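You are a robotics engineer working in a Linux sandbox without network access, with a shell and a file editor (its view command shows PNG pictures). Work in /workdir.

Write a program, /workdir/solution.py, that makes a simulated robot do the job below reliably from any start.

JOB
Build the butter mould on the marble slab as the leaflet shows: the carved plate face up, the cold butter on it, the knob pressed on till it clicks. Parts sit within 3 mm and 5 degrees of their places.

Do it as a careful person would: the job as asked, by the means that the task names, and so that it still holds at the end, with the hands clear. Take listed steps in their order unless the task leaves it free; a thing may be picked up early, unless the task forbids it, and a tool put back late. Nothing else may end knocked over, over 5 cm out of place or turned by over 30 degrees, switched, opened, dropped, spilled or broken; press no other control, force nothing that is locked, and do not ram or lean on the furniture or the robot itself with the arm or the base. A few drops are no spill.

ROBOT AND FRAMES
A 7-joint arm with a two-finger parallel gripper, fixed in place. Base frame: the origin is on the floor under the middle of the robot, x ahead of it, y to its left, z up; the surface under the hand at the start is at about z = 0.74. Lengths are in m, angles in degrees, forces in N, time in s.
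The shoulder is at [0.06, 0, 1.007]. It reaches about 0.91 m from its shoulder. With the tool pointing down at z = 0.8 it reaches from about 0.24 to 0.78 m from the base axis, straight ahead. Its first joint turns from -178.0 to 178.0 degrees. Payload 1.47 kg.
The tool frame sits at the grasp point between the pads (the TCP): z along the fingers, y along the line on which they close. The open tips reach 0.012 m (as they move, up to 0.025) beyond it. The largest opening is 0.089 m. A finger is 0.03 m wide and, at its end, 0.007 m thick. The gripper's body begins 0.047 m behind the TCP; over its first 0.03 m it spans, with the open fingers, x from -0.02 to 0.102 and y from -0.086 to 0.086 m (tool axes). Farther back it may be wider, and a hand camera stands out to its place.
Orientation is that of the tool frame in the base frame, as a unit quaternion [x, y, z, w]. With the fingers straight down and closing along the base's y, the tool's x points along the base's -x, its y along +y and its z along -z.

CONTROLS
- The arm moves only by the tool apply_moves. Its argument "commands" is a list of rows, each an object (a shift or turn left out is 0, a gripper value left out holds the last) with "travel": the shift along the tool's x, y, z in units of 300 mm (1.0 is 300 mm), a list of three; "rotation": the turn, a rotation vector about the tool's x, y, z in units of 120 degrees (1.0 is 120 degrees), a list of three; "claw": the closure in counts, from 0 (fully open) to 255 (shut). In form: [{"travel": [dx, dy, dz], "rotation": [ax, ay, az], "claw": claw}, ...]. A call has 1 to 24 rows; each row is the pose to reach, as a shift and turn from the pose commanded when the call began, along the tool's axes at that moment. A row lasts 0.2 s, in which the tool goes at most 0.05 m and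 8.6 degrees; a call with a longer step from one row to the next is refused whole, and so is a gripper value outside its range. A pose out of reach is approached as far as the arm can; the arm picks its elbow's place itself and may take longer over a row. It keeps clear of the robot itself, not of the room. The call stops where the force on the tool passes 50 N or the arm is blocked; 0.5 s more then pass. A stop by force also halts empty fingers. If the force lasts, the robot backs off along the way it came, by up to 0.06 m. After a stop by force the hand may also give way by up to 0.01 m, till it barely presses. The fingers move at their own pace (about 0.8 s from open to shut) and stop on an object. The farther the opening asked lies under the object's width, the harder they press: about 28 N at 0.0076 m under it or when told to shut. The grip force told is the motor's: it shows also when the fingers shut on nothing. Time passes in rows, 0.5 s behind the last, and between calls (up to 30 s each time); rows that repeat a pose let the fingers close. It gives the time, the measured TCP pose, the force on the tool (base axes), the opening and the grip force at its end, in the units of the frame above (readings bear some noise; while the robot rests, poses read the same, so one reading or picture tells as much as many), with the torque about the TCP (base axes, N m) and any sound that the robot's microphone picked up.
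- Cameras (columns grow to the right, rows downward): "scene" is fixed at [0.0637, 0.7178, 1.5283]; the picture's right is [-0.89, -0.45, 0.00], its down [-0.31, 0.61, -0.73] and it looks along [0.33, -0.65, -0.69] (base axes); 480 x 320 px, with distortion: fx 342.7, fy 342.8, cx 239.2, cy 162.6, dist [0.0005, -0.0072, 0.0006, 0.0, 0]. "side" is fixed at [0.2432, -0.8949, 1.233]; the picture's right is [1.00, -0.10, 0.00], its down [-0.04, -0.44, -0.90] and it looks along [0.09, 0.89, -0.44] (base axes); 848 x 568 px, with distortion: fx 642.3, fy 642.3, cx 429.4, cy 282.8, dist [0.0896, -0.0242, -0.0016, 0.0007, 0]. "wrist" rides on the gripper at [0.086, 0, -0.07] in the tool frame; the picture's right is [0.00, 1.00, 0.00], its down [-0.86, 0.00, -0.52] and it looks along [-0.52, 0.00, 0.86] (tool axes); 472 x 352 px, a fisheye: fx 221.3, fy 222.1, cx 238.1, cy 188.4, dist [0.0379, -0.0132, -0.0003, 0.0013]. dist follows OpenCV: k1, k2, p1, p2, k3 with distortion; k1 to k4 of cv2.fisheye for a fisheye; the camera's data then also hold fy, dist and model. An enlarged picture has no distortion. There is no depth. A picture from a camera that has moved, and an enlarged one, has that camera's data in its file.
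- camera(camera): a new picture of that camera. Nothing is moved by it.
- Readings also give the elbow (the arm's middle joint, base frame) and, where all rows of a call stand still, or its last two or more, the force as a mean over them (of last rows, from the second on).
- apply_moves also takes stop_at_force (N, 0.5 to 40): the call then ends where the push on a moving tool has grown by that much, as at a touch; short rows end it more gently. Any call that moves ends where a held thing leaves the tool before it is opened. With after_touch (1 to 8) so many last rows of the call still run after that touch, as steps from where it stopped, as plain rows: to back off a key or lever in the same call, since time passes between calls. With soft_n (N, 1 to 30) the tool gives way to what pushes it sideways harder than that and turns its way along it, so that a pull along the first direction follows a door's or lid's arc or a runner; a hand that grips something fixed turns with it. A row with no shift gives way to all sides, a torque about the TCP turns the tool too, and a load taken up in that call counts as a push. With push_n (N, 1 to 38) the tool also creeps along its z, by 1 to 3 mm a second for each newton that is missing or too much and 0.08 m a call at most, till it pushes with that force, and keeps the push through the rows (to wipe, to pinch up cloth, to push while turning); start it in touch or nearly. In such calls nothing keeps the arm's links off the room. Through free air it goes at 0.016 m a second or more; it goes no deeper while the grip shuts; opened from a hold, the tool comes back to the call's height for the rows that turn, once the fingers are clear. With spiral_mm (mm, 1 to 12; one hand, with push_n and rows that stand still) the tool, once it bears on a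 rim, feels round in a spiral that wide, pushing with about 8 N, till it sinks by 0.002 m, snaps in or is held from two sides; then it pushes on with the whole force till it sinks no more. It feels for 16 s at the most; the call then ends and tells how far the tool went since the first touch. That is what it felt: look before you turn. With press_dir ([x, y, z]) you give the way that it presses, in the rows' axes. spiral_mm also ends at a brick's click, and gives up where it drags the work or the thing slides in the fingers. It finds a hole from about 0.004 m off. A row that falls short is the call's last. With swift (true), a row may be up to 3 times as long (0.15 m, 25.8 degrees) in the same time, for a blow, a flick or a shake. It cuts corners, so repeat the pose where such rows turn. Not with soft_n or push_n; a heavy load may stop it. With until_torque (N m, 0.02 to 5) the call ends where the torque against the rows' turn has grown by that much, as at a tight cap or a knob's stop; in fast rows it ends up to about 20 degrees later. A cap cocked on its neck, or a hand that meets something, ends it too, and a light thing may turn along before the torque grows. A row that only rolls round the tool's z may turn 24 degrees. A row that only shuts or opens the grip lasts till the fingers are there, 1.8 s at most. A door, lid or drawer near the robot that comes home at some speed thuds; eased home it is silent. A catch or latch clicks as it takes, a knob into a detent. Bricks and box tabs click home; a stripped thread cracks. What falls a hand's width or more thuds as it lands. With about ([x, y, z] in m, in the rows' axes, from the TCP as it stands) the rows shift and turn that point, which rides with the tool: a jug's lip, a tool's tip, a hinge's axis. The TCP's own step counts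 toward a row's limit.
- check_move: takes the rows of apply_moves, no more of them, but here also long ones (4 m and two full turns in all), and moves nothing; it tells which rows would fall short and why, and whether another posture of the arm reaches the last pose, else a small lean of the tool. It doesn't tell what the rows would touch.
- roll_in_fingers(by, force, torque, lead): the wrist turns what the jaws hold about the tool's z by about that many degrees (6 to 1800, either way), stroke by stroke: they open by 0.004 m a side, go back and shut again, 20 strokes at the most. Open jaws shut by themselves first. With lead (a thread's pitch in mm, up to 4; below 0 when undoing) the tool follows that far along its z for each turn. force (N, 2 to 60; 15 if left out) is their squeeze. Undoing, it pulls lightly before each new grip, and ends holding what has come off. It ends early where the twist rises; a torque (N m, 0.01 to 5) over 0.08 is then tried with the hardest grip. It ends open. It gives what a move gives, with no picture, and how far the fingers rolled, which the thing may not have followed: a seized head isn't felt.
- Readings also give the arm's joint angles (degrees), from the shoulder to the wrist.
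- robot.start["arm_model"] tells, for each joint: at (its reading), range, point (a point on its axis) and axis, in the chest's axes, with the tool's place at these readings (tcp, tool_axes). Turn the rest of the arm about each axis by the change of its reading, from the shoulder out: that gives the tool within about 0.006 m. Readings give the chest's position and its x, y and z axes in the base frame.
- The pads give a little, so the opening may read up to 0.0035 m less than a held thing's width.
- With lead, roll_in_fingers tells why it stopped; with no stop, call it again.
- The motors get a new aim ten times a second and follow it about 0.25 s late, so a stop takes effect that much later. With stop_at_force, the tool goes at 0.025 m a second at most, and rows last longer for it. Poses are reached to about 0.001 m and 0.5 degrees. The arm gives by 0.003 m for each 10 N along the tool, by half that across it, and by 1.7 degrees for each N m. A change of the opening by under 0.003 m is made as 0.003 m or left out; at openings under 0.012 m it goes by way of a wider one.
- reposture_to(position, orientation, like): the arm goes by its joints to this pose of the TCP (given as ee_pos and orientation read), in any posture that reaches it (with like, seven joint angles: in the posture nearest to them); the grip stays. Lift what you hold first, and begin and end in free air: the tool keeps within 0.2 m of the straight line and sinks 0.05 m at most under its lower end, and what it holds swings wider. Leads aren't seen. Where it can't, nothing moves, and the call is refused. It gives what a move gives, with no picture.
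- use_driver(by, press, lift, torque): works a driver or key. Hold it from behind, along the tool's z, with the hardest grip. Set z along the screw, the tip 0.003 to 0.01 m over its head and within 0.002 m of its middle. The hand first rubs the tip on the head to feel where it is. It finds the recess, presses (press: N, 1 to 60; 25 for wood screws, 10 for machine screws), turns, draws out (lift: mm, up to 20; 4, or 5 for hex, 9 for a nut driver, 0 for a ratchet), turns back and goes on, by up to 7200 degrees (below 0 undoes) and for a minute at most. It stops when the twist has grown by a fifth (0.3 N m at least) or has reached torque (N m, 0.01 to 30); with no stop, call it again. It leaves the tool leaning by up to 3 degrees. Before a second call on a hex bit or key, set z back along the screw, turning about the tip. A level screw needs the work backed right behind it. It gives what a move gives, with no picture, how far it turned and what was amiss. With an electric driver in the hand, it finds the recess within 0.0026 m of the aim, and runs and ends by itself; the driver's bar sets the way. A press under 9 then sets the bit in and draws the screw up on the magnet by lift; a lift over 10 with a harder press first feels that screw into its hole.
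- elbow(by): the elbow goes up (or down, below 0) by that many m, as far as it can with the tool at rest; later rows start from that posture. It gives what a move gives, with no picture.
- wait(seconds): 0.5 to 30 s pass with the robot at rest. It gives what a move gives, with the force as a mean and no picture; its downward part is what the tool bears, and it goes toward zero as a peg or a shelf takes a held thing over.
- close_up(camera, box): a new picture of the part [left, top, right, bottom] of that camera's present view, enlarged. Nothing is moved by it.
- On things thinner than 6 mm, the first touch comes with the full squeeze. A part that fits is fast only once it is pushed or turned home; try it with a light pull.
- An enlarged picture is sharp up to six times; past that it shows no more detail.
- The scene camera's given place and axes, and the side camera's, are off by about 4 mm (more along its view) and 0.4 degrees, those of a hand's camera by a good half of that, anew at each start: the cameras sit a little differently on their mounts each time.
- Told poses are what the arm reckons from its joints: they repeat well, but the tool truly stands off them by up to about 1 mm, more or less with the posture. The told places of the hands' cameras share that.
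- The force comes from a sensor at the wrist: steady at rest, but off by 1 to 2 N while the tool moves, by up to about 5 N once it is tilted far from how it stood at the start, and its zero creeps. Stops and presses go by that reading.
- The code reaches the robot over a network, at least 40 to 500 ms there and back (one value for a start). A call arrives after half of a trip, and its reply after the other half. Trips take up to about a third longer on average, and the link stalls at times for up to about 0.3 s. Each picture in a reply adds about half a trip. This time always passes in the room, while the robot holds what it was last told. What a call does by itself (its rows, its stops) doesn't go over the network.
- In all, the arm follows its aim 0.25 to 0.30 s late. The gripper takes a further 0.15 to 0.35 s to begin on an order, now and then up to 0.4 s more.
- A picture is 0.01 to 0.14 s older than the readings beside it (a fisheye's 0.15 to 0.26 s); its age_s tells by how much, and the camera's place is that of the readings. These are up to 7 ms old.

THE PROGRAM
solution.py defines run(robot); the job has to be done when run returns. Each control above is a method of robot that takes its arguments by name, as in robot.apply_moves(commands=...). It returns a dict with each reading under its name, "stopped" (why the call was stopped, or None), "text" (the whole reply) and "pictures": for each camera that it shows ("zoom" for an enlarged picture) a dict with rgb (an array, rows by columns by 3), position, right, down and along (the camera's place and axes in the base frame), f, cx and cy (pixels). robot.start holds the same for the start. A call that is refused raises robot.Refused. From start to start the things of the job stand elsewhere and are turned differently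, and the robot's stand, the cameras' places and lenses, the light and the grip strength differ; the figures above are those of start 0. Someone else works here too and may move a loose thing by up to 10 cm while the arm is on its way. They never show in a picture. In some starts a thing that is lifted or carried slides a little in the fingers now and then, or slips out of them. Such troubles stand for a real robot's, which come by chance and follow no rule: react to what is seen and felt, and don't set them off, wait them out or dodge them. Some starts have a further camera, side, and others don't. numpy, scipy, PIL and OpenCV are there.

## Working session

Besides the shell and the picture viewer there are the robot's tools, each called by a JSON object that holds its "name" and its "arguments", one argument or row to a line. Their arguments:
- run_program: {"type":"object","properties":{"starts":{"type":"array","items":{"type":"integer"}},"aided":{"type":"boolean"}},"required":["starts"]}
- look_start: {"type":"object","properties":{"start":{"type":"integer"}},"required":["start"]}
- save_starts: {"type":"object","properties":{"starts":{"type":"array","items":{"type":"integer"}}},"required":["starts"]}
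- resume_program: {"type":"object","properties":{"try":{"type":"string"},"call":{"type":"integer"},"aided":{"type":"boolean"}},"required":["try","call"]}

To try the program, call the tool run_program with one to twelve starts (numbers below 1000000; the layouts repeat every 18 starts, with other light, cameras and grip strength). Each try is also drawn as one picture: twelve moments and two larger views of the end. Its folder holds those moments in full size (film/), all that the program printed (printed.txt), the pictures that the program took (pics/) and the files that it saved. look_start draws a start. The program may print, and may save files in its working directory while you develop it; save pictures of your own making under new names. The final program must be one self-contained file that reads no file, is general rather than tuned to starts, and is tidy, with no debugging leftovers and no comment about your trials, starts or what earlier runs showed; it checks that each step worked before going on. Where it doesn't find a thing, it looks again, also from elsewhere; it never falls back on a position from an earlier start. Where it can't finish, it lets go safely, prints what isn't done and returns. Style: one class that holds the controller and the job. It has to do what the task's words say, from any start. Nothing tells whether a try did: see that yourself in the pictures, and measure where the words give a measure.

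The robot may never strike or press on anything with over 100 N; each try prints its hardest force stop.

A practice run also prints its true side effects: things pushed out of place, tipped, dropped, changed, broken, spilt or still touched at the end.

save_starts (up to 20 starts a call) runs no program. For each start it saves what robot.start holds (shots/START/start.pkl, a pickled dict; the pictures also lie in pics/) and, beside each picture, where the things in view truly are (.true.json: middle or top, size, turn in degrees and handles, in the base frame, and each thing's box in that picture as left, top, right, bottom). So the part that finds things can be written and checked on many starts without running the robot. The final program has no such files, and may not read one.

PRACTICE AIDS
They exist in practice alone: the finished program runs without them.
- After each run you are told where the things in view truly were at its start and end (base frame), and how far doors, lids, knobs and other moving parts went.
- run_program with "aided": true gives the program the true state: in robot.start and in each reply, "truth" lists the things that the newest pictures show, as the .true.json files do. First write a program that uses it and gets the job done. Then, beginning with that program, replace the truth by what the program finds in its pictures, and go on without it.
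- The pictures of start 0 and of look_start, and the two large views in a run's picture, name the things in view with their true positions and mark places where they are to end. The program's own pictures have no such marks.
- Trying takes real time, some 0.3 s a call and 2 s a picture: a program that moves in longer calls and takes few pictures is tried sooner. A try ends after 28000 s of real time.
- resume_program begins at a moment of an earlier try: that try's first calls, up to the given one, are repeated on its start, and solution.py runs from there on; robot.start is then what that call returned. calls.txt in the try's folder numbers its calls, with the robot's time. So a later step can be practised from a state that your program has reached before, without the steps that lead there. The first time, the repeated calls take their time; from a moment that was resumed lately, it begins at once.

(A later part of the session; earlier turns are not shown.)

```bash
cd /workdir && cat src/g_job.py
```

```text
    # ------------------------------------------------------------------ taking and setting down

    def refit(self, part):
        """Corrects the pose of a loose part from a close view, and gives how far it was off."""
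        views, others = [self.look_at(part)], [other for other in self.obstacles(part) if other.kind != "tile"]
        sunk = TABLE_Z - self.corners(part)[..., 2].min()
        if abs(sunk) < 3 * MM and np.abs(part.pose[2, :3]).max() > np.cos(10 * DEG):
            part.pose = self.raised(part.pose, sunk)
        fitted = self.best_fit(part.kind, [part.pose], views, self.spread(part), others, 8 * MM)
        self.log("refit", part.kind, fitted.support, self.mmdeg(np.linalg.inv(part.pose) @ fitted.pose))  #DBG
        if fitted.support < 0.6:
            self.lose(part)
        moved = np.abs(self.corners(fitted) - self.corners(part)).max()
        part.pose = fitted.pose
        return moved

    def lose(self, part):
        """Breaks a step off because a loose part is not as it was seen."""
        self.things = self.obstacles(part, self.mould)
        self.missing.append(part)
        raise InterruptedError(f"the {part.kind} is not where it was")

    def take(self, hold):
        """Closes the fingers on a loose part and lifts it a little."""
        part, self.clicked = hold.part, False
        self.grip(hold.opening)
        hover = self.raised(part.pose @ hold.before, 0.01)
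        if not self.travel(self.raised(hover, max(0, TABLE_Z + TALLEST + 0.03 - hover[2, 3]))):
            raise InterruptedError(f"the way to the {part.kind} is not free")
        for _ in range(3):
            moved = self.refit(part)
            if moved > 5 * MM and self.hold(part, hold.grasp, hold.width, 0).opening != hold.opening:
                raise InterruptedError(f"the {part.kind} has moved")
            near = np.linalg.norm((part.pose @ hold.before - self.tool)[:3, 3]) < 4 * MM
            if not self.glide(part.pose @ hold.before, stop_at_force=4):
                self.lose(part)
            if near and moved < 3 * MM:
                break
        if not self.glide(part.pose @ hold.grasp, 0.004, stop_at_force=4):
            self.lose(part)
        self.grip(hold.width + 2.5 * MM)
        self.grip(hold.width - hold.squeeze)
        self.log("grip", self.opening / MM, self.reply["finger_force"])  #DBG
        self.held = SimpleNamespace(kind=part.kind, pose=np.linalg.inv(hold.grasp), width=hold.width)
        if not (abs(self.opening - hold.width + MM) < 3.5 * MM and self.sight_held([self.look()], (0,))):
            self.held = None
            self.grip(hold.opening)
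            self.lose(part)
        self.things = self.obstacles(part, self.mould)
        height = 0.015 + ENTRY[part.kind] * MM * self.on_slab(part)
        if not self.glide(self.raised(self.commanded(), height), 0.005, stop_at_force=15):
            self.lose(self.let_go())

    def sight_held(self, views, slides=(0, 7, 14, 21)):
        """Corrects the pose of the held part, which may have slid down (mm); False if it is not seen."""
        kind, in_hand = self.held.kind, self.held.pose
        axes = np.abs(in_hand[:3, :3].T)
        spread = np.r_[axes @ (5, 2, 5), axes @ (0.5, 5, 0.8)]
        if kind == "butter":
            kind = "squeezed butter"
            self.models[kind] = self.build_model("butter", axes[:, 1] * ((self.held.width - self.opening) / MM + 0.7))
        elif kind == "knob":
            spread[3:] = 3, 3, 0.1
        guesses = [self.raised(self.tool @ in_hand, -slide * MM) for slide in slides]
        fitted = self.best_fit(kind, guesses, views, spread, [self.mould])
        if fitted.support < 0.7 and len(slides) > 1:
            swung = [self.tool @ self.pose(turn=(0, angle * DEG, 0)) @ in_hand for angle in (-24, -16, -8, 8, 16, 24)]
            fitted = self.best_fit(kind, [fitted.pose] + [self.raised(pose, -slide * MM) for pose in swung
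                                                          for slide in slides], views, spread, [self.mould])
        self.log("held", fitted.support, self.mmdeg(np.linalg.inv(guesses[0]) @ fitted.pose))  #DBG
        if fitted.support > 0.5:
            self.held.pose = np.linalg.inv(self.tool) @ fitted.pose
        return fitted.support > 0.5

    def let_go(self):
        """Opens the fingers a little, draws them back and gives the part as it was left."""
        held, self.held = self.held, None
        part = self.thing(held.kind, self.tool @ held.pose)
        self.things.append(part)
        self.grip(held.width + 8 * MM)
        self.draw_back(self.depth(held.kind, np.linalg.inv(held.pose)) + 0.02)
        return part

    def put_down(self, pose):
        """Sets the held part down on the counter, by sight and then by touch."""
        def tool(height):
            return self.raised(pose, height) @ np.linalg.inv(self.held.pose)

        if not self.travel(tool(PART_ROOM)):
            raise InterruptedError("the way to a free place is blocked")
        self.sight_held([self.look(), self.look_at(self.thing(self.held.kind, self.tool @ self.held.pose))])
        hand = self.apply(tool(0), np.vstack(self.hand_points(self.opening)))
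        if self.glide(tool(0.007), 0.005, stop_at_force=4):
            self.glide(tool(max(-4 * MM, TABLE_Z + 0.5 * MM - hand[:, 2].min())), 0.0015, stop_at_force=2)
        self.log("put down", self.mmdeg(np.linalg.inv(pose) @ self.tool @ self.held.pose), self.reply["contact_force"])  #DBG
        part = self.let_go()
        part.pose = pose
        self.refit(part)

    def set_aside(self):
        """Gets rid of the held part on the free counter, or else right under the hand."""
        self.lift(0.03, 0.006)
        self.sight_held([self.look()])
        part, grasp = self.thing(self.held.kind, self.tool @ self.held.pose), np.linalg.inv(self.held.pose)
        face = max(FACES, key=lambda face: self.pose(turn=np.multiply(face, DEG))[2, :3] @ part.pose[2, :3])
        place = self.free_place(part, SimpleNamespace(grasp=grasp, width=self.held.width, face=face))
        if place is not None and self.route(self.raised(place, PART_ROOM) @ grasp) is not None:
            return self.put_down(place)
        self.glide(self.raised(self.tool, TABLE_Z - self.tool[2, 3]), 0.005, stop_at_force=3)
        self.lose(self.let_go())

    # ------------------------------------------------------------------ seating

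    def sight_mould(self, views, others, mates=()):
        """Corrects the pose of the mould and the seats of some kinds of its parts from close views."""
        fitted = self.best_fit("mould", [self.mould.pose], views, (3, 3, 1, 0.15, 0.15, 1), others, 4 * MM)
        self.log("mould", fitted.support, self.mmdeg(np.linalg.inv(self.mould.pose) @ fitted.pose))  #DBG
        if fitted.support < 0.45:
            raise InterruptedError("the mould is not as it was")
        self.mould.pose = fitted.pose
        for member in self.built:
            if member.kind in mates:
                fitted = self.fit_member(member, views, others, (0.7, 0.7, 0.2, 0.3, 0.1, 0.4), 1.5 * MM)
                if fitted.support > 0.45:
                    member.seat = np.linalg.inv(self.mould.pose) @ fitted.pose
        self.build_mould()

    def fit_member(self, member, views, others, spread, reach):
        others = others + [thing for thing, part in zip(self.members(), self.built) if part is not member]
        return self.fit(member.kind, self.mould.pose @ member.seat, views, spread, others, reach)

    def sight(self, slot):
        """Measures the held part and the mould in the same views."""
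        part = self.thing(slot.kind, self.tool @ self.held.pose)
        views = [self.look(), self.look_at(part, self.thing(slot.kind, self.goal(slot)))]
        if not self.sight_held(views):
            raise InterruptedError(f"the {slot.kind} is not seen in the fingers")
        part.pose = self.tool @ self.held.pose
        self.sight_mould(views, [part, *self.things], MATES.get(slot.kind, ()))

    def seating(self, slot, *offset):
        """The tool pose that has the held part at an offset (mm) from its seat."""
        return self.goal(slot) @ self.pose(np.multiply(offset, MM)) @ np.linalg.inv(self.held.pose)

    def lowest(self, slot):
        """How far over its seat (mm) the held part is when the fingers near the mould."""
        fingers = self.hand_points(self.opening + 4 * MM)[0]
        return next(height for height in np.arange(-2.5, 100, 0.5)
                    if self.gap(self.apply(self.seating(slot, 0, 0, height), fingers), [self.mould]) > 1.2 * MM)

    def lower(self, slot, aside, force):
        """Lowers the held part till it bears or the fingers near the mould; gives its misfit."""
        self.glide(self.seating(slot, *aside, self.lowest(slot)), 0.004, stop_at_force=force)
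        self.log("lowered", self.lowest(slot), *self.misfit(self.tool @ self.held.pose, slot), self.reply["contact_force"])  #DBG
        return self.misfit(self.tool @ self.held.pose, slot)

    def insert(self, slot):
        """Brings the held part into its seat, far enough to be let go."""
        kind = slot.kind
        if not self.travel(self.seating(slot, 0, 16 * (kind == "side"), ENTRY[kind] + PART_ROOM / MM)):
            raise InterruptedError("the way to the mould is not free")
        self.sight(slot)
        if kind != "butter":
            self.grip(self.held.width - FIRM_GRIP * MM)
        for attempt in range(9):
            aside = self.trials[attempt, :2] * 0.16 * attempt * (ENTRY[kind] > 0)
            enough = max(RELEASE[kind], min(self.lowest(slot), ENTRY[kind] - 5.5, 20)) + 1.5
            self.glide(self.seating(slot, *aside, ENTRY[kind] + 4), 0.005, stop_at_force=6)
            off, height = self.lower(slot, aside, 3)
            if enough < height < ENTRY[kind] - 1:
                off, height = self.lower(slot, aside, 7)
            if height > enough:
                self.sight(slot)
                off, height = self.misfit(self.tool @ self.held.pose, slot)
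            if height <= enough and (ENTRY[kind] > 0 or off < 0.6 * LEEWAY[kind] + 0.04 * attempt):
                return
        self.lift((ENTRY[kind] + 10 - height) * MM, 0.005)
        raise InterruptedError(f"the {kind} does not go in")

    def inspect(self, part, slot):
        """Measures a part that was let go in a slot against the mould."""
        goal = self.goal(slot)
        views = [self.look(), self.look_at(self.thing(part.kind, goal))]
        self.sight_mould(views, self.things)
        goal = self.goal(slot)
        spread = (2, 2, 2, 1, 1.5, 1.5) if ENTRY[part.kind] else (2, 2, 0.3, 0.2, 0.2, 1.5)
        guesses = [self.raised(goal, height * MM) for height in range(0, 1 + min(ENTRY[part.kind], 20), 5)]
        fitted = self.best_fit(part.kind, guesses, views, spread, self.obstacles(part), 4 * MM)
        self.log("inspect", part.kind, fitted.support, self.mmdeg(np.linalg.inv(goal) @ fitted.pose))  #DBG
        if fitted.support < 0.55:
            self.lose(part)
        part.pose = fitted.pose

    def press_knob(self, tool):
        """Presses on the knob's top till it clicks: briefly, for butter yields to a long push."""
        self.glide(self.raised(tool, 3 * MM), 0.004, stop_at_force=2)
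        for depth in PRESS_DEPTHS:
            if not self.clicked:
                self.glide(self.raised(self.commanded(), -8 * MM), 0.001, stop_at_force=1.5)
                start = self.commanded()
                self.follow([self.raised(start, -depth * MM), self.raised(start, 2 * MM)])
                self.log("pressed", depth, self.clicked)  #DBG
        if not self.clicked:
            raise RuntimeError("the knob did not click")

    def push_home(self, part, slot):
        """Presses a part that has entered its seat down with the shut fingers."""
        height = self.misfit(part.pose, slot)[1]
        top = self.goal(slot) @ self.pose((0.025 * (part.kind == "block"), 0, (SIZE[part.kind][2] + height) * MM))
        self.grip(0.0)
        tools = [self.hand_pose(top[:3, 3] + self.tip_depth(0.0) * UP, self.yaw(top) + turn) for turn in self.turns("knob")]
        tool = min(tools, key=lambda tool: self.awkwardness(self.raised(tool, 0.005), 0.0, self.obstacles(part)))
        if not self.travel(self.raised(tool, 0.015)):
            raise InterruptedError("the way to the mould is not free")
        if part.kind == "knob":
            self.press_knob(tool)
        else:
            self.glide(self.raised(tool, -(height + 3) * MM), 0.003, stop_at_force=6)
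        self.log("pushed")  #DBG
        self.lift(0.03, 0.008)
        self.grip(0.05)
        self.inspect(part, slot)

    def adopt(self, part):
        """Counts a loose part as built in if it sits in a slot, after pushing it home if need be."""
        kind = part.kind
        slot = min(self.slots(kind), key=lambda slot: self.misfit(part.pose, slot)[0])
        off, height = self.misfit(part.pose, slot)
        entered = self.lean(part.pose) < 8 * DEG and off < LEEWAY[kind] + 1.5 and height < ENTRY[kind] - 1
        if entered and (not self.clicked if kind == "knob" else height > 2.0):
            self.push_home(part, slot)
            off, height = self.misfit(part.pose, slot)
        if kind == "knob":
            if not (entered and self.clicked):
                return False
            part.pose = self.goal(slot)
        elif self.lean(part.pose) > 3 * DEG or off > LEEWAY[kind] or abs(height) > 2.0:
            return False
        self.things = self.obstacles(part, self.mould)
        self.built.append(SimpleNamespace(kind=kind, slot=slot, seat=np.linalg.inv(self.mould.pose) @ part.pose))
        self.failures = []
        self.build_mould()
        self.log("BUILT", kind, off, height, self.clicked)  #DBG
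        return True

    # ------------------------------------------------------------------ the job

    def on_slab(self, part):
        local = self.apply(np.linalg.inv(self.mould.pose), self.corners(part))
        return (np.abs(local[..., :2]) < self.models["slab"].size[:2] / 2).all(-1).any()

    def rearrange(self, parts):
        """Lays one of some parts on the free counter, nearer to upright, or else one that hems them in."""
        near = [thing for thing in self.things if thing.kind in ORDER and all(thing is not part for part in parts)]
        gaps = [self.clearance(thing.pose, self.skin(self.models[thing.kind].bulk, 0.01), parts) for thing in near]
        for part in parts + [near[index] for index in np.argsort(gaps) if gaps[index] < 0.07]:
            plan = self.plan_move(part)
            if plan is not None:
                self.log("MOVE", part.kind, plan.cost, self.mmdeg(plan.hold.grasp), plan.hold.opening, plan.place[2, :3], plan.place[:2, 3] / MM)  #DBG
                self.take(plan.hold)
                return self.put_down(plan.place)
        raise RuntimeError(f"the {parts[0].kind} can't be taken where it lies")

    def advance(self, kind):
        """Takes the next step towards building in a part of a kind."""
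        parts = [thing for thing in self.things if thing.kind == kind]
        if any(self.adopt(part) for part in parts):
            return
        strewn = [thing for thing in self.things if thing.kind in ORDER and self.on_slab(thing)]
        if len(strewn) > 1 or strewn and strewn[0].kind != kind:
            return self.rearrange(sorted(strewn, key=lambda thing: -self.corners(thing)[..., 2].max()))
        plans = [plan for plan in map(self.plan, strewn or parts) if plan is not None]
        if not plans:
            return self.rearrange(strewn or parts)
        plan = min(plans, key=lambda plan: plan.cost)
        self.log("PLAN", kind, plan.cost, self.mmdeg(plan.hold.grasp), plan.hold.opening, plan.slot.number, plan.slot.turn / DEG)  #DBG
        halfway = (plan.hold.part.pose + self.mould.pose)[:3, 3] / 2
        if not self.failures:
            self.review_things(self.circle(halfway, (90 * np.sign(self.polar(self.tool)[3]),), 0.36), ORDER)
        if self.missing:
            raise InterruptedError(f"the {self.missing[0].kind} has moved")
        self.take(plan.hold)
        self.insert(plan.slot)
        self.inspect(self.let_go(), plan.slot)

    def check(self):
        """Looks at the mould from all sides and tells whether all its parts are in their places."""
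        self.review_mould(self.circle(self.apply(self.mould.pose, 0.06 * UP), ALL_ROUND, 0.28, self.mould))
        return not self.missing

    def recover(self):
        """Frees the hand, looks round where a step broke off, and finds what is missing."""
        spot = np.r_[(self.middle(self.missing[-1]) if self.missing else self.tool[:3, 3])[:2], TABLE_Z + 0.03]
        if self.held is not None:
            self.set_aside()
        self.grip(min(self.opening + 0.015, FULL_OPENING))
        if self.tool[2, 3] < TABLE_Z + 0.2:
            self.draw_back(0.04)
        views = self.circle(spot, ALL_ROUND, 0.3)
        self.review_things(views, (*ORDER, "rest"))
        if np.linalg.norm(spot - self.mould.pose[:3, 3]) < 0.28:
            self.check()
        while self.missing:
            lost = max(self.missing, key=lambda thing: np.prod(SIZE[thing.kind]))
            self.search(lost, views, spot)
            self.missing = [thing for thing in self.missing if thing is not lost]

    def build(self):
        """Builds the mould part by part, and makes good whatever breaks a step off."""
        upset = False
        for _ in range(80):
            try:
                if upset or self.missing:
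                    self.recover()
                upset = False
                if len(self.built) < len(ORDER):
                    self.advance(ORDER[len(self.built)])
                elif self.check():
                    return
            except InterruptedError as reason:
                print(f"Looking again: {reason}.")
                self.log("INTERRUPTED", reason)  #DBG
                self.failures.append(self.target)
                upset = True
        raise RuntimeError("too many steps failed")

    def run(self):
        try:
            self.survey()
            self.build()
            print("The butter mould is built.")
        except (RuntimeError, self.robot.Refused) as reason:
            print(f"Not done: {', '.join(ORDER[len(self.built):]) or 'the last check'} ({reason}).")
            with contextlib.suppress(InterruptedError, self.robot.Refused):
                if self.held is not None:
                    self.set_aside()
            self.lift(0.08)


def run(robot):
    ButterMould(robot).run()
```

```bash
cd /workdir && cat src/b_geom.py
```

```text
    # ------------------------------------------------------------------ poses

    @staticmethod
    def pose(shift=(0, 0, 0), turn=(0, 0, 0)):
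        """A pose from a shift (m) and a rotation vector (rad)."""
        pose = np.eye(4)
        pose[:3, :3] = cv2.Rodrigues(np.array(turn, float))[0]
        pose[:3, 3] = shift
        return pose

    @staticmethod
    def between(start, end):
        """The shift and rotation vector from one pose to another, in the axes of the first."""
        step = np.linalg.inv(start) @ end
        return np.r_[step[:3, 3], Rotation.from_matrix(step[:3, :3]).as_rotvec()]

    @staticmethod
    def apply(pose, points):
        return np.asarray(points) @ pose[:3, :3].T + pose[:3, 3]

    @staticmethod
    def unit(vectors):
        return vectors / (np.linalg.norm(vectors, axis=-1, keepdims=True) + 1e-12)

    @staticmethod
    def yaw(pose):
        return np.arctan2(-pose[0, 1], pose[1, 1])

    @staticmethod
    def lean(pose):
        return np.arccos(np.clip(pose[2, 2], -1, 1))

    @staticmethod
    def wrapped(angle):
        return (angle + np.pi) % (2 * np.pi) - np.pi

    @staticmethod
    def raised(pose, height):
        pose = pose.copy()
        pose[2, 3] += height
        return pose

    @staticmethod
    def thing(kind, pose):
        return SimpleNamespace(kind=kind, pose=pose)

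    def hand_pose(self, position, yaw, tilt=0.0):
        """Fingers down, the camera's side towards yaw, the tips swung that way by tilt."""
        return (self.pose(position, (0, 0, yaw)) @ self.pose(turn=(np.pi, 0, 0))
                @ self.pose(turn=(0, tilt, 0)))

    # ------------------------------------------------------------------ models
    # An edge sample is a row: the point on the axis of the edge's rounding, the tangent, the
    # normals of its two faces, the rounding's radius, and its weights as outline and as crease.

    def edge(self, start, end, first, second, radius=0.0, crease=1.0, spacing=4.0):
        start, end, first, second = (np.array(v, float) for v in (start, end, first, second))
        length = np.linalg.norm(end - start)
        count = max(2, int(round(length / spacing)))
        margin = min(radius + 0.5, 0.25 * length)
        tangent = (end - start) / length
        along = margin + (np.arange(count) + 0.5) / count * (length - 2 * margin)
        inset = radius * (first + second) / (1 + first @ second)
        return [[*(start + s * tangent - inset), *tangent, *first, *second, radius, 1.0, crease]
                for s in along]

    def prism(self, outline, bottom, top, radius, crease=1.0, spacing=4.0):
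        """The edges of an upright prism with an anticlockwise outline."""
        rows = []
        for before, start, end in zip(np.roll(outline, 1, 0), outline, np.roll(outline, -1, 0)):
            incoming, outgoing = self.unit(start - before), self.unit(end - start)
            outward = (outgoing[1], -outgoing[0], 0)
            rows += self.edge((*start, top), (*end, top), outward, (0, 0, 1), radius, crease, spacing)
            rows += self.edge((*start, bottom), (*end, bottom), outward, (0, 0, -1), radius,
                              crease, 2 * spacing)
            if incoming[0] * outgoing[1] - incoming[1] * outgoing[0] > 0:
                rows += self.edge((*start, bottom), (*start, top), (incoming[1], -incoming[0], 0),
                                  outward, radius, 0.5 * crease, 1.5 * spacing)
        return rows

    def ring(self, centre, ring_radius, first, second, radius=0.0, crease=1.0, count=12):
        """A level circular edge; its faces' normals are given as slopes in degrees."""
        rows = []
        for angle in (np.arange(count) + 0.5) * 2 * np.pi / count:
            out = np.array([np.cos(angle), np.sin(angle), 0])
            normals = [out * np.cos(s * DEG) + (0, 0, np.sin(s * DEG)) for s in (first, second)]
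            rows.append([*(centre + ring_radius * out), -out[1], out[0], 0, *normals[0],
                         *normals[1], radius, 1.0, crease])
        return rows

    def shaft(self, x, y, bottom, top, radius, count=5):
        """The outline of an upright cylinder."""
        return [[x, y, z, 0, 0, 1, a, 0, 0, 0, b, 0, radius, 1.0, 0.0]
                for a, b in itertools.product((-1, 1), repeat=2)
                for z in bottom + (np.arange(count) + 0.5) / count * (top - bottom)]

    def pin(self, x, y, bottom, height, radius):
        shoulder = bottom + height - 2.0
        return (self.shaft(x, y, bottom, shoulder, radius, int(height / 2))
                + self.ring((x, y, bottom), radius, -90, 0)
                + self.ring((x, y, shoulder), radius, 0, 37, crease=0.0)
                + self.ring((x, y, bottom + height), radius - 1.5, 37, 90, crease=0.0))

    def build_model(self, kind, squash=0.0):
        """Edge samples, and boxes (lowest and highest corner): those that fill the thing, its bulk
        that holds it, and the core over which the pads can close."""
        length, width, height = size = np.subtract(SIZE[kind], squash)
        x, y = length / 2, width / 2
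        outline = np.array([(-x, -y), (x, -y), (x, y), (-x, y)])
        boxes = [((-x, -y, 0), (x, y, height))]
        bulk = list(boxes)
        if kind == "side":
            near, far = GROOVE_X - GROOVE_WIDTH / 2, GROOVE_X + GROOVE_WIDTH / 2
            floor = GROOVE_DEPTH - y
            notches = [point for a, b in ((-far, -near), (near, far))
                       for point in ((a, -y), (a, floor), (b, floor), (b, -y))]
            rows = self.prism(np.vstack([outline[:1], notches, outline[1:]]), 0, height, 0.0)
            for hole in (-HOLE_X, HOLE_X):
                rows += self.ring((hole, 0, height), HOLE_RADIUS, 90, 90)
            boxes = [((-x, floor, 0), (x, y, height))]
            boxes += [((a, -y, 0), (b, y, height)) for a, b in ((-x, -far), (-near, near), (far, x))]
        elif kind == "slab":
            rows = self.prism(outline, 0, height, 2.5, 0.2, 10.0)
            for a, b in itertools.product((-PIN_X, PIN_X), (-PIN_Y, PIN_Y)):
                rows += self.pin(a, b, height, PIN_HEIGHT, 3.0)
                bulk.append(((a - 3, b - 3, 0), (a + 3, b + 3, height + PIN_HEIGHT)))
        elif kind == "staple":
            rows = self.prism(outline, STAPLE_LEG, height, 1.0, 0.3, 2.5)
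            boxes, bulk = [((-x, -y, STAPLE_LEG), (x, y, height))], [((-x, -y, STAPLE_LEG), (x, y, height))]
            for leg in (-PIN_Y, PIN_Y):
                rows += self.shaft(leg, 0, 2, STAPLE_LEG, 3.0)
                boxes.append(((leg - 2, -2, 0), (leg + 2, 2, STAPLE_LEG)))
                bulk.append(((leg - 3, -3, 0), (leg + 3, 3, STAPLE_LEG)))
        elif kind == "knob":
            rows = (self.ring((0, 0, 28), 11, 0, 90, 6.0, 0.0, 36)
                    + self.ring((0, 0, 23), 12, -90, 0, 5.0, 0.0, 36)
                    + self.shaft(0, 0, 23, 28, 17.0, 3) + self.shaft(0, 0, 0, 11, 11.0)
                    + self.ring((0, 0, 0), 11, -90, 0, count=16))
            boxes = [((-7, -7, 0), (7, 7, 33)), ((-14, -8, 19), (14, 8, 32)),
                     ((-8, -14, 19), (8, 14, 32))]
        elif kind == "leaflet":
            corners = np.array([(-x, -y, 5), (x, -y, 5), (x, LEAFLET_RUN - y, height),
                                (-x, LEAFLET_RUN - y, height)])
            face = self.unit(np.array([0, 5 - height, LEAFLET_RUN]))
            rows = [row for a, b in zip(corners, np.roll(corners, -1, 0))
                    for row in self.edge(a, b, face, face, spacing=12.0)]
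            boxes = [((-x, LEAFLET_RUN * k / 16 - y, 0), (x, y, height * k / 16)) for k in range(1, 16)]
            bulk = [((-x - 5, LEAFLET_RUN * (k - 1.5) / 16 - y, 0), (x + 5, y, 5 + height * k / 16))
                    for k in range(1, 17)]
        else:
            radius, crease = {"butter": (3.0, 0.3), "rest": (2.0, 0.3)}.get(kind, (0.4, 1.0))
            rows = self.prism(outline, 0, height, radius, crease, 3.0)
            if kind == "block":
                rows += self.pin(0, 0, height, STUD_HEIGHT, 3.5)
                bulk.append(((-3.5, -3.5, 0), (3.5, 3.5, height + STUD_HEIGHT)))
        rows = np.array(rows, float)
        core = ((-6, -6, 19), (6, 6, 31)) if kind == "knob" else bulk[0]
        return SimpleNamespace(
            points=rows[:, :3] * MM, tangents=rows[:, 3:6], first=rows[:, 6:9], second=rows[:, 9:12],
            radii=rows[:, 12] * MM, outline=rows[:, 13], crease=rows[:, 14],
            boxes=np.array(boxes, float) * MM, bulk=np.array(bulk, float) * MM,
            core=np.array(core, float) * MM, size=size * MM)

    def build_mould(self):
        """One model of the slab with the parts on it, in the slab's frame."""
        members = [(self.models["slab"], np.eye(4))]
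        members += [(self.models[part.kind], part.seat) for part in self.built]
        mould = SimpleNamespace(size=self.models["slab"].size)
        mould.points = np.vstack([self.apply(seat, model.points) for model, seat in members])
        for name in ("tangents", "first", "second"):
            setattr(mould, name, np.vstack([getattr(model, name) @ seat[:3, :3].T for model, seat in members]))
        for name in ("radii", "outline", "crease"):
            setattr(mould, name, np.concatenate([getattr(model, name) for model, _ in members]))
        for name in ("boxes", "bulk"):
            setattr(mould, name, np.vstack([np.sort(self.apply(seat, getattr(model, name)), axis=1)
                                            for model, seat in members]))
        self.models["mould"] = mould

    @staticmethod
    def tip_depth(opening):
        """How far the fingertips reach beyond the TCP; the fingers swing on 55 mm links."""
        return np.sqrt(0.055 ** 2 - (opening / 2 - 0.009) ** 2) - 0.0298

    def hand_boxes(self, opening):
        """Boxes in the tool frame that hold the fingers and the gripper's body."""
        tip, half = self.tip_depth(opening) / MM, opening / 2 / MM
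        finger = [((-15.5, half, tip - 14), (15.5, half + 8, tip)),
                  ((-16, half, tip - 30), (16, half + 11, tip - 14)),
                  ((-16, half, tip - 42), (16, half + 18, tip - 30)),
                  ((-17, half, tip - 56), (17, half + 33, tip - 42)),
                  ((-20, min(half, 10), -100), (20, max(half + 42, 62), tip - 56))]
        mirrored = [((a[0], -b[1], a[2]), (b[0], -a[1], b[2])) for a, b in finger]
        return np.array(finger + mirrored + [((-38, -55, -150), (38, 55, -47))]) * MM

    @staticmethod
    def skin(boxes, spacing):
        """Points on the faces of boxes."""
        points = []
        for low, high in boxes:
            axes = [np.linspace(a, b, 2 + int((b - a) / spacing)) for a, b in zip(low, high)]
            grid = np.stack(np.meshgrid(*axes), axis=-1).reshape(-1, 3)
            points.append(grid[(np.isclose(grid, low) | np.isclose(grid, high)).any(1)])
        return np.vstack(points)

    def corners(self, thing):
        """The corners of the boxes of a thing's bulk, in the base frame."""
        return self.apply(thing.pose, [list(itertools.product(*box.T)) for box in self.models[thing.kind].bulk])

    def middle(self, thing):
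        return self.apply(thing.pose, self.models[thing.kind].size * UP / 2)

    def turned(self, thing, turn):
        """The pose of a thing after a turn about its own axes through its middle."""
        middle = self.models[thing.kind].size * UP / 2
        return thing.pose @ self.pose(middle, turn) @ self.pose(-middle)

    def laid(self, kind, face, place, yaw):
        """The pose of a part that lies on the counter on one of its faces."""
        part = self.thing(kind, self.pose(turn=yaw * UP) @ self.pose(turn=np.multiply(face, DEG)))
        part.pose[:3, 3] = *(place - self.middle(part))[:2], TABLE_Z - self.corners(part)[..., 2].min()
        return part.pose

    def hand_points(self, opening):
        """Points in the tool frame on the fingers, and points on the rest of the hand."""
        key = round(opening / MM)
        if key not in self.hand_skins:
            boxes = self.hand_boxes(key * MM)
            body = np.array([((-20, -50, -77), (104, 50, -47)), ((-42, -62, -150), (108, 62, -77)),
                             ((-60, -60, -320), (60, 60, -150))]) * MM
            self.hand_skins[key] = (self.skin(boxes[[0, 1, 2, 3, 5, 6, 7, 8]], 6 * MM),
                                    np.vstack([self.skin([*boxes[[4, 9]], body[0]], 13 * MM),
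                                               self.skin(body[1:], 23 * MM)]))
        return self.hand_skins[key]

    def gap(self, points, things):
        """The least distance from points in the base frame to things; below 0 inside one."""
        least = 0.1
        for thing in things:
            boxes = self.models[thing.kind].bulk
            local = self.apply(np.linalg.inv(thing.pose), points)
            local = local[((local > boxes[:, 0].min(0) - least) & (local < boxes[:, 1].max(0) + least)).all(1)]
            if len(local):
                beyond = np.maximum(boxes[:, 0] - local[:, None], local[:, None] - boxes[:, 1])
                distance = np.linalg.norm(np.maximum(beyond, 0), axis=-1) + np.minimum(beyond.max(-1), 0)
                least = min(least, distance.min())
                if least <= 0:
                    break
        return least
```

```bash
cd /workdir && cat src/c_vision.py
```

```text
    # ------------------------------------------------------------------ pictures

    def make_view(self, picture):
        """A picture with its camera, the hand as it stood, and colours against the counter's."""
        rgb = picture["rgb"].astype(np.float32)
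        sample = rgb[::3, ::3].reshape(-1, 3)
        green = sample[(sample[:, 1] > 1.05 * sample[:, 0]) & (sample[:, 1] > 1.06 * sample[:, 2])
                       & (sample[:, 1] > 40)]
        if len(green) > 0.15 * len(sample) and "dist" in picture:
            self.counter_colour = np.median(green, axis=0)
        told = np.eye(4)
        axes = np.array([picture[name] for name in ("right", "down", "along")]).T
        told[:3, :3] = Rotation.from_matrix(axes).as_matrix()
        told[:3, 3] = picture["position"]
        red, green, blue = cv2.split(np.log((rgb + 4) / (self.counter_colour + 4)).astype(np.float32))
        colours = cv2.merge([red - green, green - blue, green])
        red, green, blue = cv2.split(np.log(rgb / self.counter_colour + 0.5).astype(np.float32))
        features = cv2.merge([2.5 * (red - green), 1.5 * (green - blue), (red + green + blue) / 3])
        return SimpleNamespace(picture=picture, told=told, tool=self.tool, opening=self.opening,
                               colours=colours, features=features)

    def camera_pose(self, view):
        return view.told @ self.mount_fix

    @staticmethod
    def pixels(lens, points):
        """Pixels of points that are given in the camera's frame."""
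        off_axis = np.hypot(points[..., 0], points[..., 1]) + 1e-12
        angle = np.arctan2(off_axis, points[..., 2])
        if lens.get("model") == "fisheye":
            radius = angle * np.polyval([*lens["dist"][::-1], 1], angle ** 2)
        else:
            radius = np.tan(np.minimum(angle, 1.5))
        scale = radius / off_axis
        return np.stack([lens["cx"] + lens["f"] * scale * points[..., 0],
                         lens["cy"] + lens.get("fy", lens["f"]) * scale * points[..., 1]], axis=-1)

    def project(self, view, points):
        """Pixels of points in the base frame, and which of them lie in the picture."""
        local = self.apply(np.linalg.inv(self.camera_pose(view)), points)
        pixels = self.pixels(view.picture, local)
        rows, columns = view.features.shape[:2]
        inside = ((self.unit(local)[..., 2] > 0.5) & (pixels > 2).all(-1)
                  & (pixels < (columns - 3, rows - 3)).all(-1))
        return pixels.astype(np.float32), inside

    def hidden(self, points, eye, pose, boxes, grow):
        """Which points lie behind the boxes of a thing, seen from the eye."""
        inverse = np.linalg.inv(pose)
        eye = self.apply(inverse, eye)
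        rays = (self.apply(inverse, points) - eye)[:, None] + 1e-12
        low, high = (boxes[:, 0] - grow - eye) / rays, (boxes[:, 1] + grow - eye) / rays
        enter, leave = np.minimum(low, high).max(-1), np.maximum(low, high).min(-1)
        return ((enter < leave) & (leave > 0) & (enter < 0.995)).any(-1)

    def in_sight(self, view, points, others):
        """Which points neither the hand nor the other things cover."""
        eye = self.camera_pose(view)[:3, 3]
        seen = ~self.hidden(points, eye, view.tool, self.hand_boxes(view.opening), 1.5 * MM)
        for other in others:
            seen &= ~self.hidden(points, eye, other.pose, self.models[other.kind].boxes, 0.0)
        return seen

    # ------------------------------------------------------------------ fitting

    def edge_profiles(self, kind, pose, view, others, reach):
        """The edge strength across each visible edge sample, within reach (m) of it.

        Also gives how a shift and turn of the thing, and of the camera on its mount,
        move each sample across its edge, and the size of a pixel there.
        """
        model, camera = self.models[kind], self.camera_pose(view)
        to_eye = self.unit(self.apply(np.linalg.inv(pose), camera[:3, 3]) - model.points)
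        facing = np.stack([(model.first * to_eye).sum(1), (model.second * to_eye).sum(1)])
        both = facing.min(0) > 0
        middle = self.unit(model.first + model.second)
        grazing = self.unit(np.cross(model.tangents, to_eye))
        grazing *= np.sign((grazing * middle).sum(1))[:, None]
        local = model.points + model.radii[:, None] * np.where(both[:, None], middle, grazing)
        weights = np.where(both, model.crease, model.outline) * (facing.max(0) > 0)
        weights *= np.abs((model.tangents * to_eye).sum(1)) < 0.985
        points = self.apply(pose, local)
        keep = np.flatnonzero((weights > 0) & self.project(view, points)[1])
        keep = keep[self.in_sight(view, points[keep], others)
                    & ~self.hidden(points[keep], camera[:3, 3], pose, model.boxes, -1.0 * MM)]
        if len(keep) == 0:
            return None
        local, relative = local[keep], np.linalg.inv(camera) @ pose
        seen = self.apply(relative, local)
        pixels = self.pixels(view.picture, seen)
        slope = np.stack([self.pixels(view.picture, seen + 1e-5 * axis) - pixels
                          for axis in np.eye(3)], axis=-1) / 1e-5
        along = self.unit(np.einsum("nij,nj->ni", slope, model.tangents[keep] @ relative[:3, :3].T))
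        across = along[:, ::-1] * (1, -1)
        normal = np.einsum("ni,nij->nj", across, slope)
        pixel = 1 / np.linalg.norm(normal, axis=1)
        normal = self.unit(normal)
        own = normal @ relative[:3, :3]
        jacobian = np.hstack([own, np.cross(local, own), -normal, -np.cross(seen, normal)])

        offsets = np.arange(-STEPS - 1, STEPS + 2) * reach / STEPS
        blur = max(0.6, 0.8 * reach / STEPS / np.median(pixel))
        image = cv2.GaussianBlur(view.features, (0, 0), blur)
        line = pixels[:, None] + across[:, None] * (offsets / pixel[:, None])[..., None]
        profile = sum(cv2.remap(image, (line + tap * along[:, None]).astype(np.float32), None,
                                cv2.INTER_CUBIC, borderMode=cv2.BORDER_REPLICATE)
                      for tap in (-1.5, 0, 1.5)) / 3
        gradient = np.linalg.norm(profile[:, 2:] - profile[:, :-2], axis=-1)
        contrast = gradient * (pixel * np.hypot(blur, 0.8) * 1.25 * STEPS / reach)[:, None]
        return contrast, jacobian, weights[keep], pixel

    def gather(self, kind, pose, views, others, reach):
        found = [self.edge_profiles(kind, pose, view, others, reach) for view in views]
        found = [f for f in found if f is not None]
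        return [np.concatenate(column) for column in zip(*found)] if found else None

    @staticmethod
    def nearest_edges(contrast, reach, width):
        """The offset (m) and strength of the best edge of each profile, nearer ones preferred."""
        left, centre, right = contrast[:, :-2], contrast[:, 1:-1], contrast[:, 2:]
        steps = np.arange(-STEPS + 1, STEPS)
        strength = np.where((centre >= left) & (centre > right), centre / (centre + 0.15), 0)
        best = (strength * np.exp(-0.5 * (steps * reach / STEPS / width[:, None]) ** 2)).argmax(1)
        rows = np.arange(len(best))
        left, centre, right = left[rows, best], centre[rows, best], right[rows, best]
        fraction = np.clip(0.5 * (right - left) / (2 * centre - left - right + 1e-9), -0.5, 0.5)
        return (steps[best] + fraction) * reach / STEPS, strength[rows, best]

    def fit(self, kind, guess, views, spread, others=(), reach=5 * MM, fit_mount=False):
        """The pose near a guess that best explains the edges in the views.

        spread tells how far the guess may be off, along and about its axes (mm and degrees).
        The result's support is the share of the visible edges that the pictures show, and its
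        merit their number, less those that are not shown.
        """
        spread = np.array(spread) * np.repeat([MM, DEG], 3)
        lever = self.models[kind].size[[2, 0, 0]] / 2
        limit = np.minimum(2 * spread, np.r_[[reach] * 3, 0.8 * reach / lever])
        pose, result = guess, SimpleNamespace(kind=kind, pose=guess, support=0.0, merit=0.0, samples=0)
        found = self.gather(kind, pose, views, others, 1.5 * reach)
        if found is None:
            return result
        contrast, jacobian, weights, pixel = found
        some = np.arange(0, len(weights), 1 + len(weights) // 500)
        merit = weights[some, None] * contrast[some] / (contrast[some] + 0.15)
        step = np.zeros(6)
        for scale in (1.0, 0.4, 0.15):
            trials = step + self.trials * limit * scale
            columns = np.rint(trials @ jacobian[some, :6].T * STEPS / (1.5 * reach)).astype(int)
            score = merit[np.arange(len(some)), np.clip(columns + STEPS, 0, 2 * STEPS)].mean(1)
            step = trials[(score - 0.004 * ((trials / spread) ** 2).sum(1)).argmax()]
        pose = pose @ self.pose(step[:3], step[3:])

        grain = max(np.median(pixel), 0.15 * MM)
        for window in (max(0.3 * reach, 2 * grain), max(0.15 * reach, 1.5 * grain),
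                       1.5 * grain, 1.5 * grain):
            found = self.gather(kind, pose, views, others, 3 * window)
            if found is None:
                return result
            contrast, jacobian, weights, pixel = found
            width = window * np.maximum(pixel, 0.15 * MM) / grain
            offsets, strength = self.nearest_edges(contrast, 3 * window, width)
            free = 12 if fit_mount else 6
            prior = np.r_[spread, MOUNT_SPREAD][:free] ** -2.0
            away = np.r_[self.between(guess, pose), self.between(np.eye(4), self.mount_fix)][:free]
            jacobian, step = jacobian[:, :free], np.zeros(free)
            for _ in range(4):
                misses = (offsets - jacobian @ step) / (0.6 * width)
                trust = weights * strength ** 2 / (1 + misses ** 2) ** 2 / (2 * pixel + 0.3 * MM) ** 2
                step = np.linalg.solve(jacobian.T * trust @ jacobian + np.diag(prior),
                                       jacobian.T @ (trust * offsets) - prior * away)
            pose = pose @ self.pose(step[:3], step[3:6])
            if fit_mount:
                self.mount_fix = self.mount_fix @ self.pose(step[6:9], step[9:])
        misses = (offsets - jacobian @ step) / (0.6 * pixel + 0.35 * MM)
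        shown = np.clip((strength - 0.2) / 0.3, 0, 1) * np.exp(-0.5 * misses ** 2)
        result.pose, result.samples = pose, len(weights)
        result.support = float(weights @ shown / (weights.sum() + 5))
        result.merit = float(weights @ (shown - 0.4))
        return result

    def best_fit(self, kind, guesses, views, spread, others=(), reach=5 * MM):
        """The best of the fits near several guesses, refined; the first guess is the likeliest."""
        fits = [self.fit(kind, guess, views, spread, others, reach) for guess in guesses]
        best = max(fits, key=lambda fit: fit.support + 0.03 * (fit is fits[0]))
        return self.fit(kind, best.pose, views, spread, others, 2 * MM)

    # ------------------------------------------------------------------ finding things

    @staticmethod
    def likeness(colours, kind):
        """How well colours suit a thing's top face, from 0 to 1. Brass may glare, butter may cover the tile."""
        def near(colour, tolerance):
            return np.exp(-0.5 * (((colours - colour) / tolerance) ** 2).sum(-1))
        if kind == "staple":
            return np.maximum(near(COLOUR[kind], (0.12, 0.25, 0.5)), near(GLARE, (0.08, 0.25, 0.2)))
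        suits = near(COLOUR[kind], (0.11, 0.14, 0.33))
        return np.maximum(suits, 0.6 * near(COLOUR["butter"], (0.11, 0.2, 0.5))) if kind == "tile" else suits

    def evidence(self, views, grid, judge):
        """The mean over the views of a judgement of the colour at each point of a grid."""
        total, seen = np.zeros(grid.shape[:2]), np.zeros(grid.shape[:2])
        coarse = grid[::4, ::4]
        for view in views:
            pixels, inside = self.project(view, grid)
            free = self.in_sight(view, coarse.reshape(-1, 3), ()).reshape(coarse.shape[:2])
            inside &= np.kron(free, np.ones((4, 4), bool))[:grid.shape[0], :grid.shape[1]]
            total += inside * judge(cv2.remap(view.colours, pixels, None, cv2.INTER_LINEAR))
            seen += inside
        return (total / (seen + 0.2)).astype(np.float32)

    @staticmethod
    def grid(low, high, cell, height):
        xs, ys = np.arange(low[0], high[0], cell), np.arange(low[1], high[1], cell)
        return np.stack([*np.meshgrid(xs, ys), np.full((len(ys), len(xs)), TABLE_Z + height)], -1)

    def find_counter(self, views):
        """The outline of the counter's green top, as far as the views show it."""
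        grid = self.grid((-1.1, -1.1), (1.1, 1.1), 0.01, 0.0)
        green = self.evidence(views, grid, lambda c: (np.abs(c) < (0.09, 0.14, 0.7)).all(-1)) > 0.45
        _, labels, stats, _ = cv2.connectedComponentsWithStats(
            cv2.morphologyEx(green.astype(np.uint8), cv2.MORPH_OPEN, np.ones((3, 3), np.uint8)))
        if len(stats) < 2:
            raise RuntimeError("the counter is not in view")
        points = grid[labels == 1 + stats[1:, cv2.CC_STAT_AREA].argmax()][:, :2]
        return cv2.convexHull(points.astype(np.float32))[:, 0]

    def on_counter(self, points, margin=0.0):
        sides = self.unit(np.roll(self.counter, -1, 0) - self.counter)
        inward = sides[:, ::-1] * (-1, 1)
        return (points[..., :2] @ inward.T - (self.counter * inward).sum(1)).min(-1) > margin

    def candidates(self, kind, views, low, high, count, known):
        """Poses between two corners on the counter where the views show a fitting top face."""
        length, width, height = self.models[kind].size
        cell = 4 * MM if length > 0.2 else 2 * MM
        if kind == "leaflet":
            width, height = 0.03, 0.02
        grid = self.grid(low, high, cell, height)
        evidence = self.evidence(views, grid, lambda colours: self.likeness(colours, kind))
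        free = self.on_counter(grid)
        for other in known:
            if other.kind != "tile" and (kind, other.kind) != ("tile", "butter"):
                local = np.abs(self.apply(np.linalg.inv(other.pose), grid))
                free &= (local[..., :2] > self.models[other.kind].size[:2] / 2).any(-1)
        evidence *= free & (np.linalg.norm(grid[..., :2] - self.shoulder[:2], axis=-1) < FARTHEST)

        border = 4 * cell
        half = int((np.hypot(length, width) / 2 + 2 * border) / cell)
        across, up = np.meshgrid(*[np.arange(-half, half + 1) * cell] * 2)
        yaws = np.arange(0, 360 if kind == "leaflet" else 180, 4 if length > 0.15 else 6) * DEG
        scores = []
        for yaw in yaws[:1] if kind == "knob" else yaws:
            x, y = across * np.cos(yaw) + up * np.sin(yaw), up * np.cos(yaw) - across * np.sin(yaw)
            outside = np.maximum(np.abs(x) - length / 2, np.abs(y) - width / 2)
            if kind == "knob":
                outside = np.hypot(x, y) - length / 2
            face, rim = outside < 0, (outside > 0) & (outside < border)
            if kind == "leaflet":
                rim &= y < width / 2
            ends = rim & (np.abs(x) > length / 2) & (np.abs(y) < width / 2)
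            kernel = face / face.sum() - 0.6 * rim / rim.sum() - 0.3 * ends / max(ends.sum(), 1)
            scores.append(cv2.filter2D(evidence, -1, kernel.astype(np.float32),
                                       borderType=cv2.BORDER_CONSTANT))
        best, best_yaw = np.max(scores, axis=0), yaws[np.argmax(scores, axis=0)]
        poses = []
        while len(poses) < count and best.max() > 0.08:
            row, column = np.unravel_index(best.argmax(), best.shape)
            pose = self.pose((*grid[row, column, :2], TABLE_Z), (0, 0, best_yaw[row, column]))
            local = self.apply(np.linalg.inv(pose), grid)
            best[(np.abs(local[..., 0]) < length / 2 + cell) & (np.abs(local[..., 1]) < width / 2 + 3 * cell)] = 0
            if kind == "leaflet":
                pose = pose @ self.pose((0, (self.models[kind].size[1] - width) / 2, 0))
            poses.append(pose)
        return poses

    def face_colours(self, thing, views, others):
        """The colours at spots on a thing's top face: views by spots by channels."""
        size = self.models[thing.kind].size
        spots = np.array([(x, y, 1) for x in np.linspace(-0.33, 0.33, 15)
                          for y in np.linspace(-0.22, 0.22, 7)]) * size
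        if thing.kind == "leaflet":
            spots = np.array([(x, -0.5 + z * LEAFLET_RUN * MM / size[1], z + 0.02) for x in np.linspace(-0.48, 0.48, 15)
                              for z in np.linspace(0.02, 0.1, 7)]) * size
        spots, colours = self.apply(thing.pose, spots), []
        for view in views:
            pixels, inside = self.project(view, spots)
            inside &= self.in_sight(view, spots, others)
            if inside.mean() > 0.5:
                seen = cv2.remap(view.colours, pixels[None], None, cv2.INTER_LINEAR)[0]
                colours.append(np.where(inside[:, None], seen, np.nan))
        return np.array(colours).reshape(-1, len(spots), 3)

    @staticmethod
    def carved(colours):
        return np.nanmean(np.abs(np.diff(colours[..., 2].reshape(-1, 15, 7), axis=1))) > 0.08

    def rate(self, thing, views, others):
        """How surely a fitted thing is there, by its edges, its colour and the plate's carving."""
        colours = self.face_colours(thing, views, others)
        if len(colours) == 0:
            return 0.0
        suits = np.percentile(np.nanmean(self.likeness(colours, thing.kind), axis=1), 70)
        rating = thing.support * min(1.0, suits / 0.45)
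        if thing.kind in ("plate", "rest"):
            rating *= 1.0 if self.carved(colours) == (thing.kind == "plate") else 0.4
        return rating

    def spread(self, thing):
        """How far a loose thing's pose may be off: little in height, and in lean where it lies flat."""
        upward = thing.pose[2, :3] ** 2
        flat = upward.max() > np.cos(1.5 * DEG) ** 2 and thing.kind not in PROPPED
        turns = 0.3 + 7.7 * upward if flat else 6 + 2 * upward
        return np.r_[10 - 9.5 * upward, turns[:2], 0.1 if thing.kind == "knob" else turns[2]]

    def fit_upright(self, kind, guess, views, others=(), reach=5 * MM):
        """Fits and rates a thing that stands on the counter, or partly on another thing."""
        spread, guesses = self.spread(self.thing(kind, guess)), [guess]
        spread[2] = 4 if kind in PROPPED else 1.5
        if kind == "side":
            guesses.append(guess @ self.pose(turn=np.pi * UP))
        elif kind == "tile":
            corner = (SIZE[kind][0] - SIZE[kind][1]) / 2 * MM
            guesses += [guess @ self.pose((x, y, 0), 90 * DEG * UP) for x, y in itertools.product((-corner, corner), repeat=2)]
        thing = max((self.fit(kind, g, views, spread, others, reach) for g in guesses), key=lambda fit: fit.support)
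        thing.rating = self.rate(thing, views, others)
        return thing

    def overlap(self, thing, other):
        """Whether two things would take up the same room."""
        shares = np.array(list(itertools.product((0.15, 0.33, 0.5, 0.67, 0.85), (0.3, 0.5, 0.7), (0.5, 0.8))))
        for a, b in ((thing, other), (other, thing)):
            if a.kind != "leaflet":
                low, high = self.models[a.kind].bulk[0]
                local = self.apply(np.linalg.inv(b.pose) @ a.pose, low + shares * (high - low))
                boxes = self.models[b.kind].boxes
                if ((local[:, None] > boxes[:, 0]) & (local[:, None] < boxes[:, 1])).all(-1).any():
                    return True
        return False

    def detect(self, wanted, views, low, high, known=()):
        """The best-rated things of the wanted kinds and numbers between two corners."""
        def choose(least):
            chosen = []
            for thing in sorted(fits, key=lambda f: -f.rating):
                if (thing.rating > least
                        and sum(c.kind == thing.kind for c in chosen) < wanted[thing.kind]
                        and not any(self.overlap(thing, other) for other in [*chosen, *known])):
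                    chosen.append(thing)
            return chosen

        fits = []
        for kind, count in wanted.items():
            sure = [*known, *choose(SURE_RATING if kind != "staple" else MIN_RATING)]
            reach = 12 * MM if kind == "leaflet" else 5 * MM
            for guess in self.candidates(kind, views, low, high, count + 2, sure):
                apart = [other for other in sure if other.kind != "tile"]
                thing = self.fit_upright(kind, guess, views, apart, reach)
                fits.append(self.fit_upright(kind, thing.pose, views, apart, 0.6 * reach))
        self.all_fits = fits  #DBG
        return choose(MIN_RATING)
```

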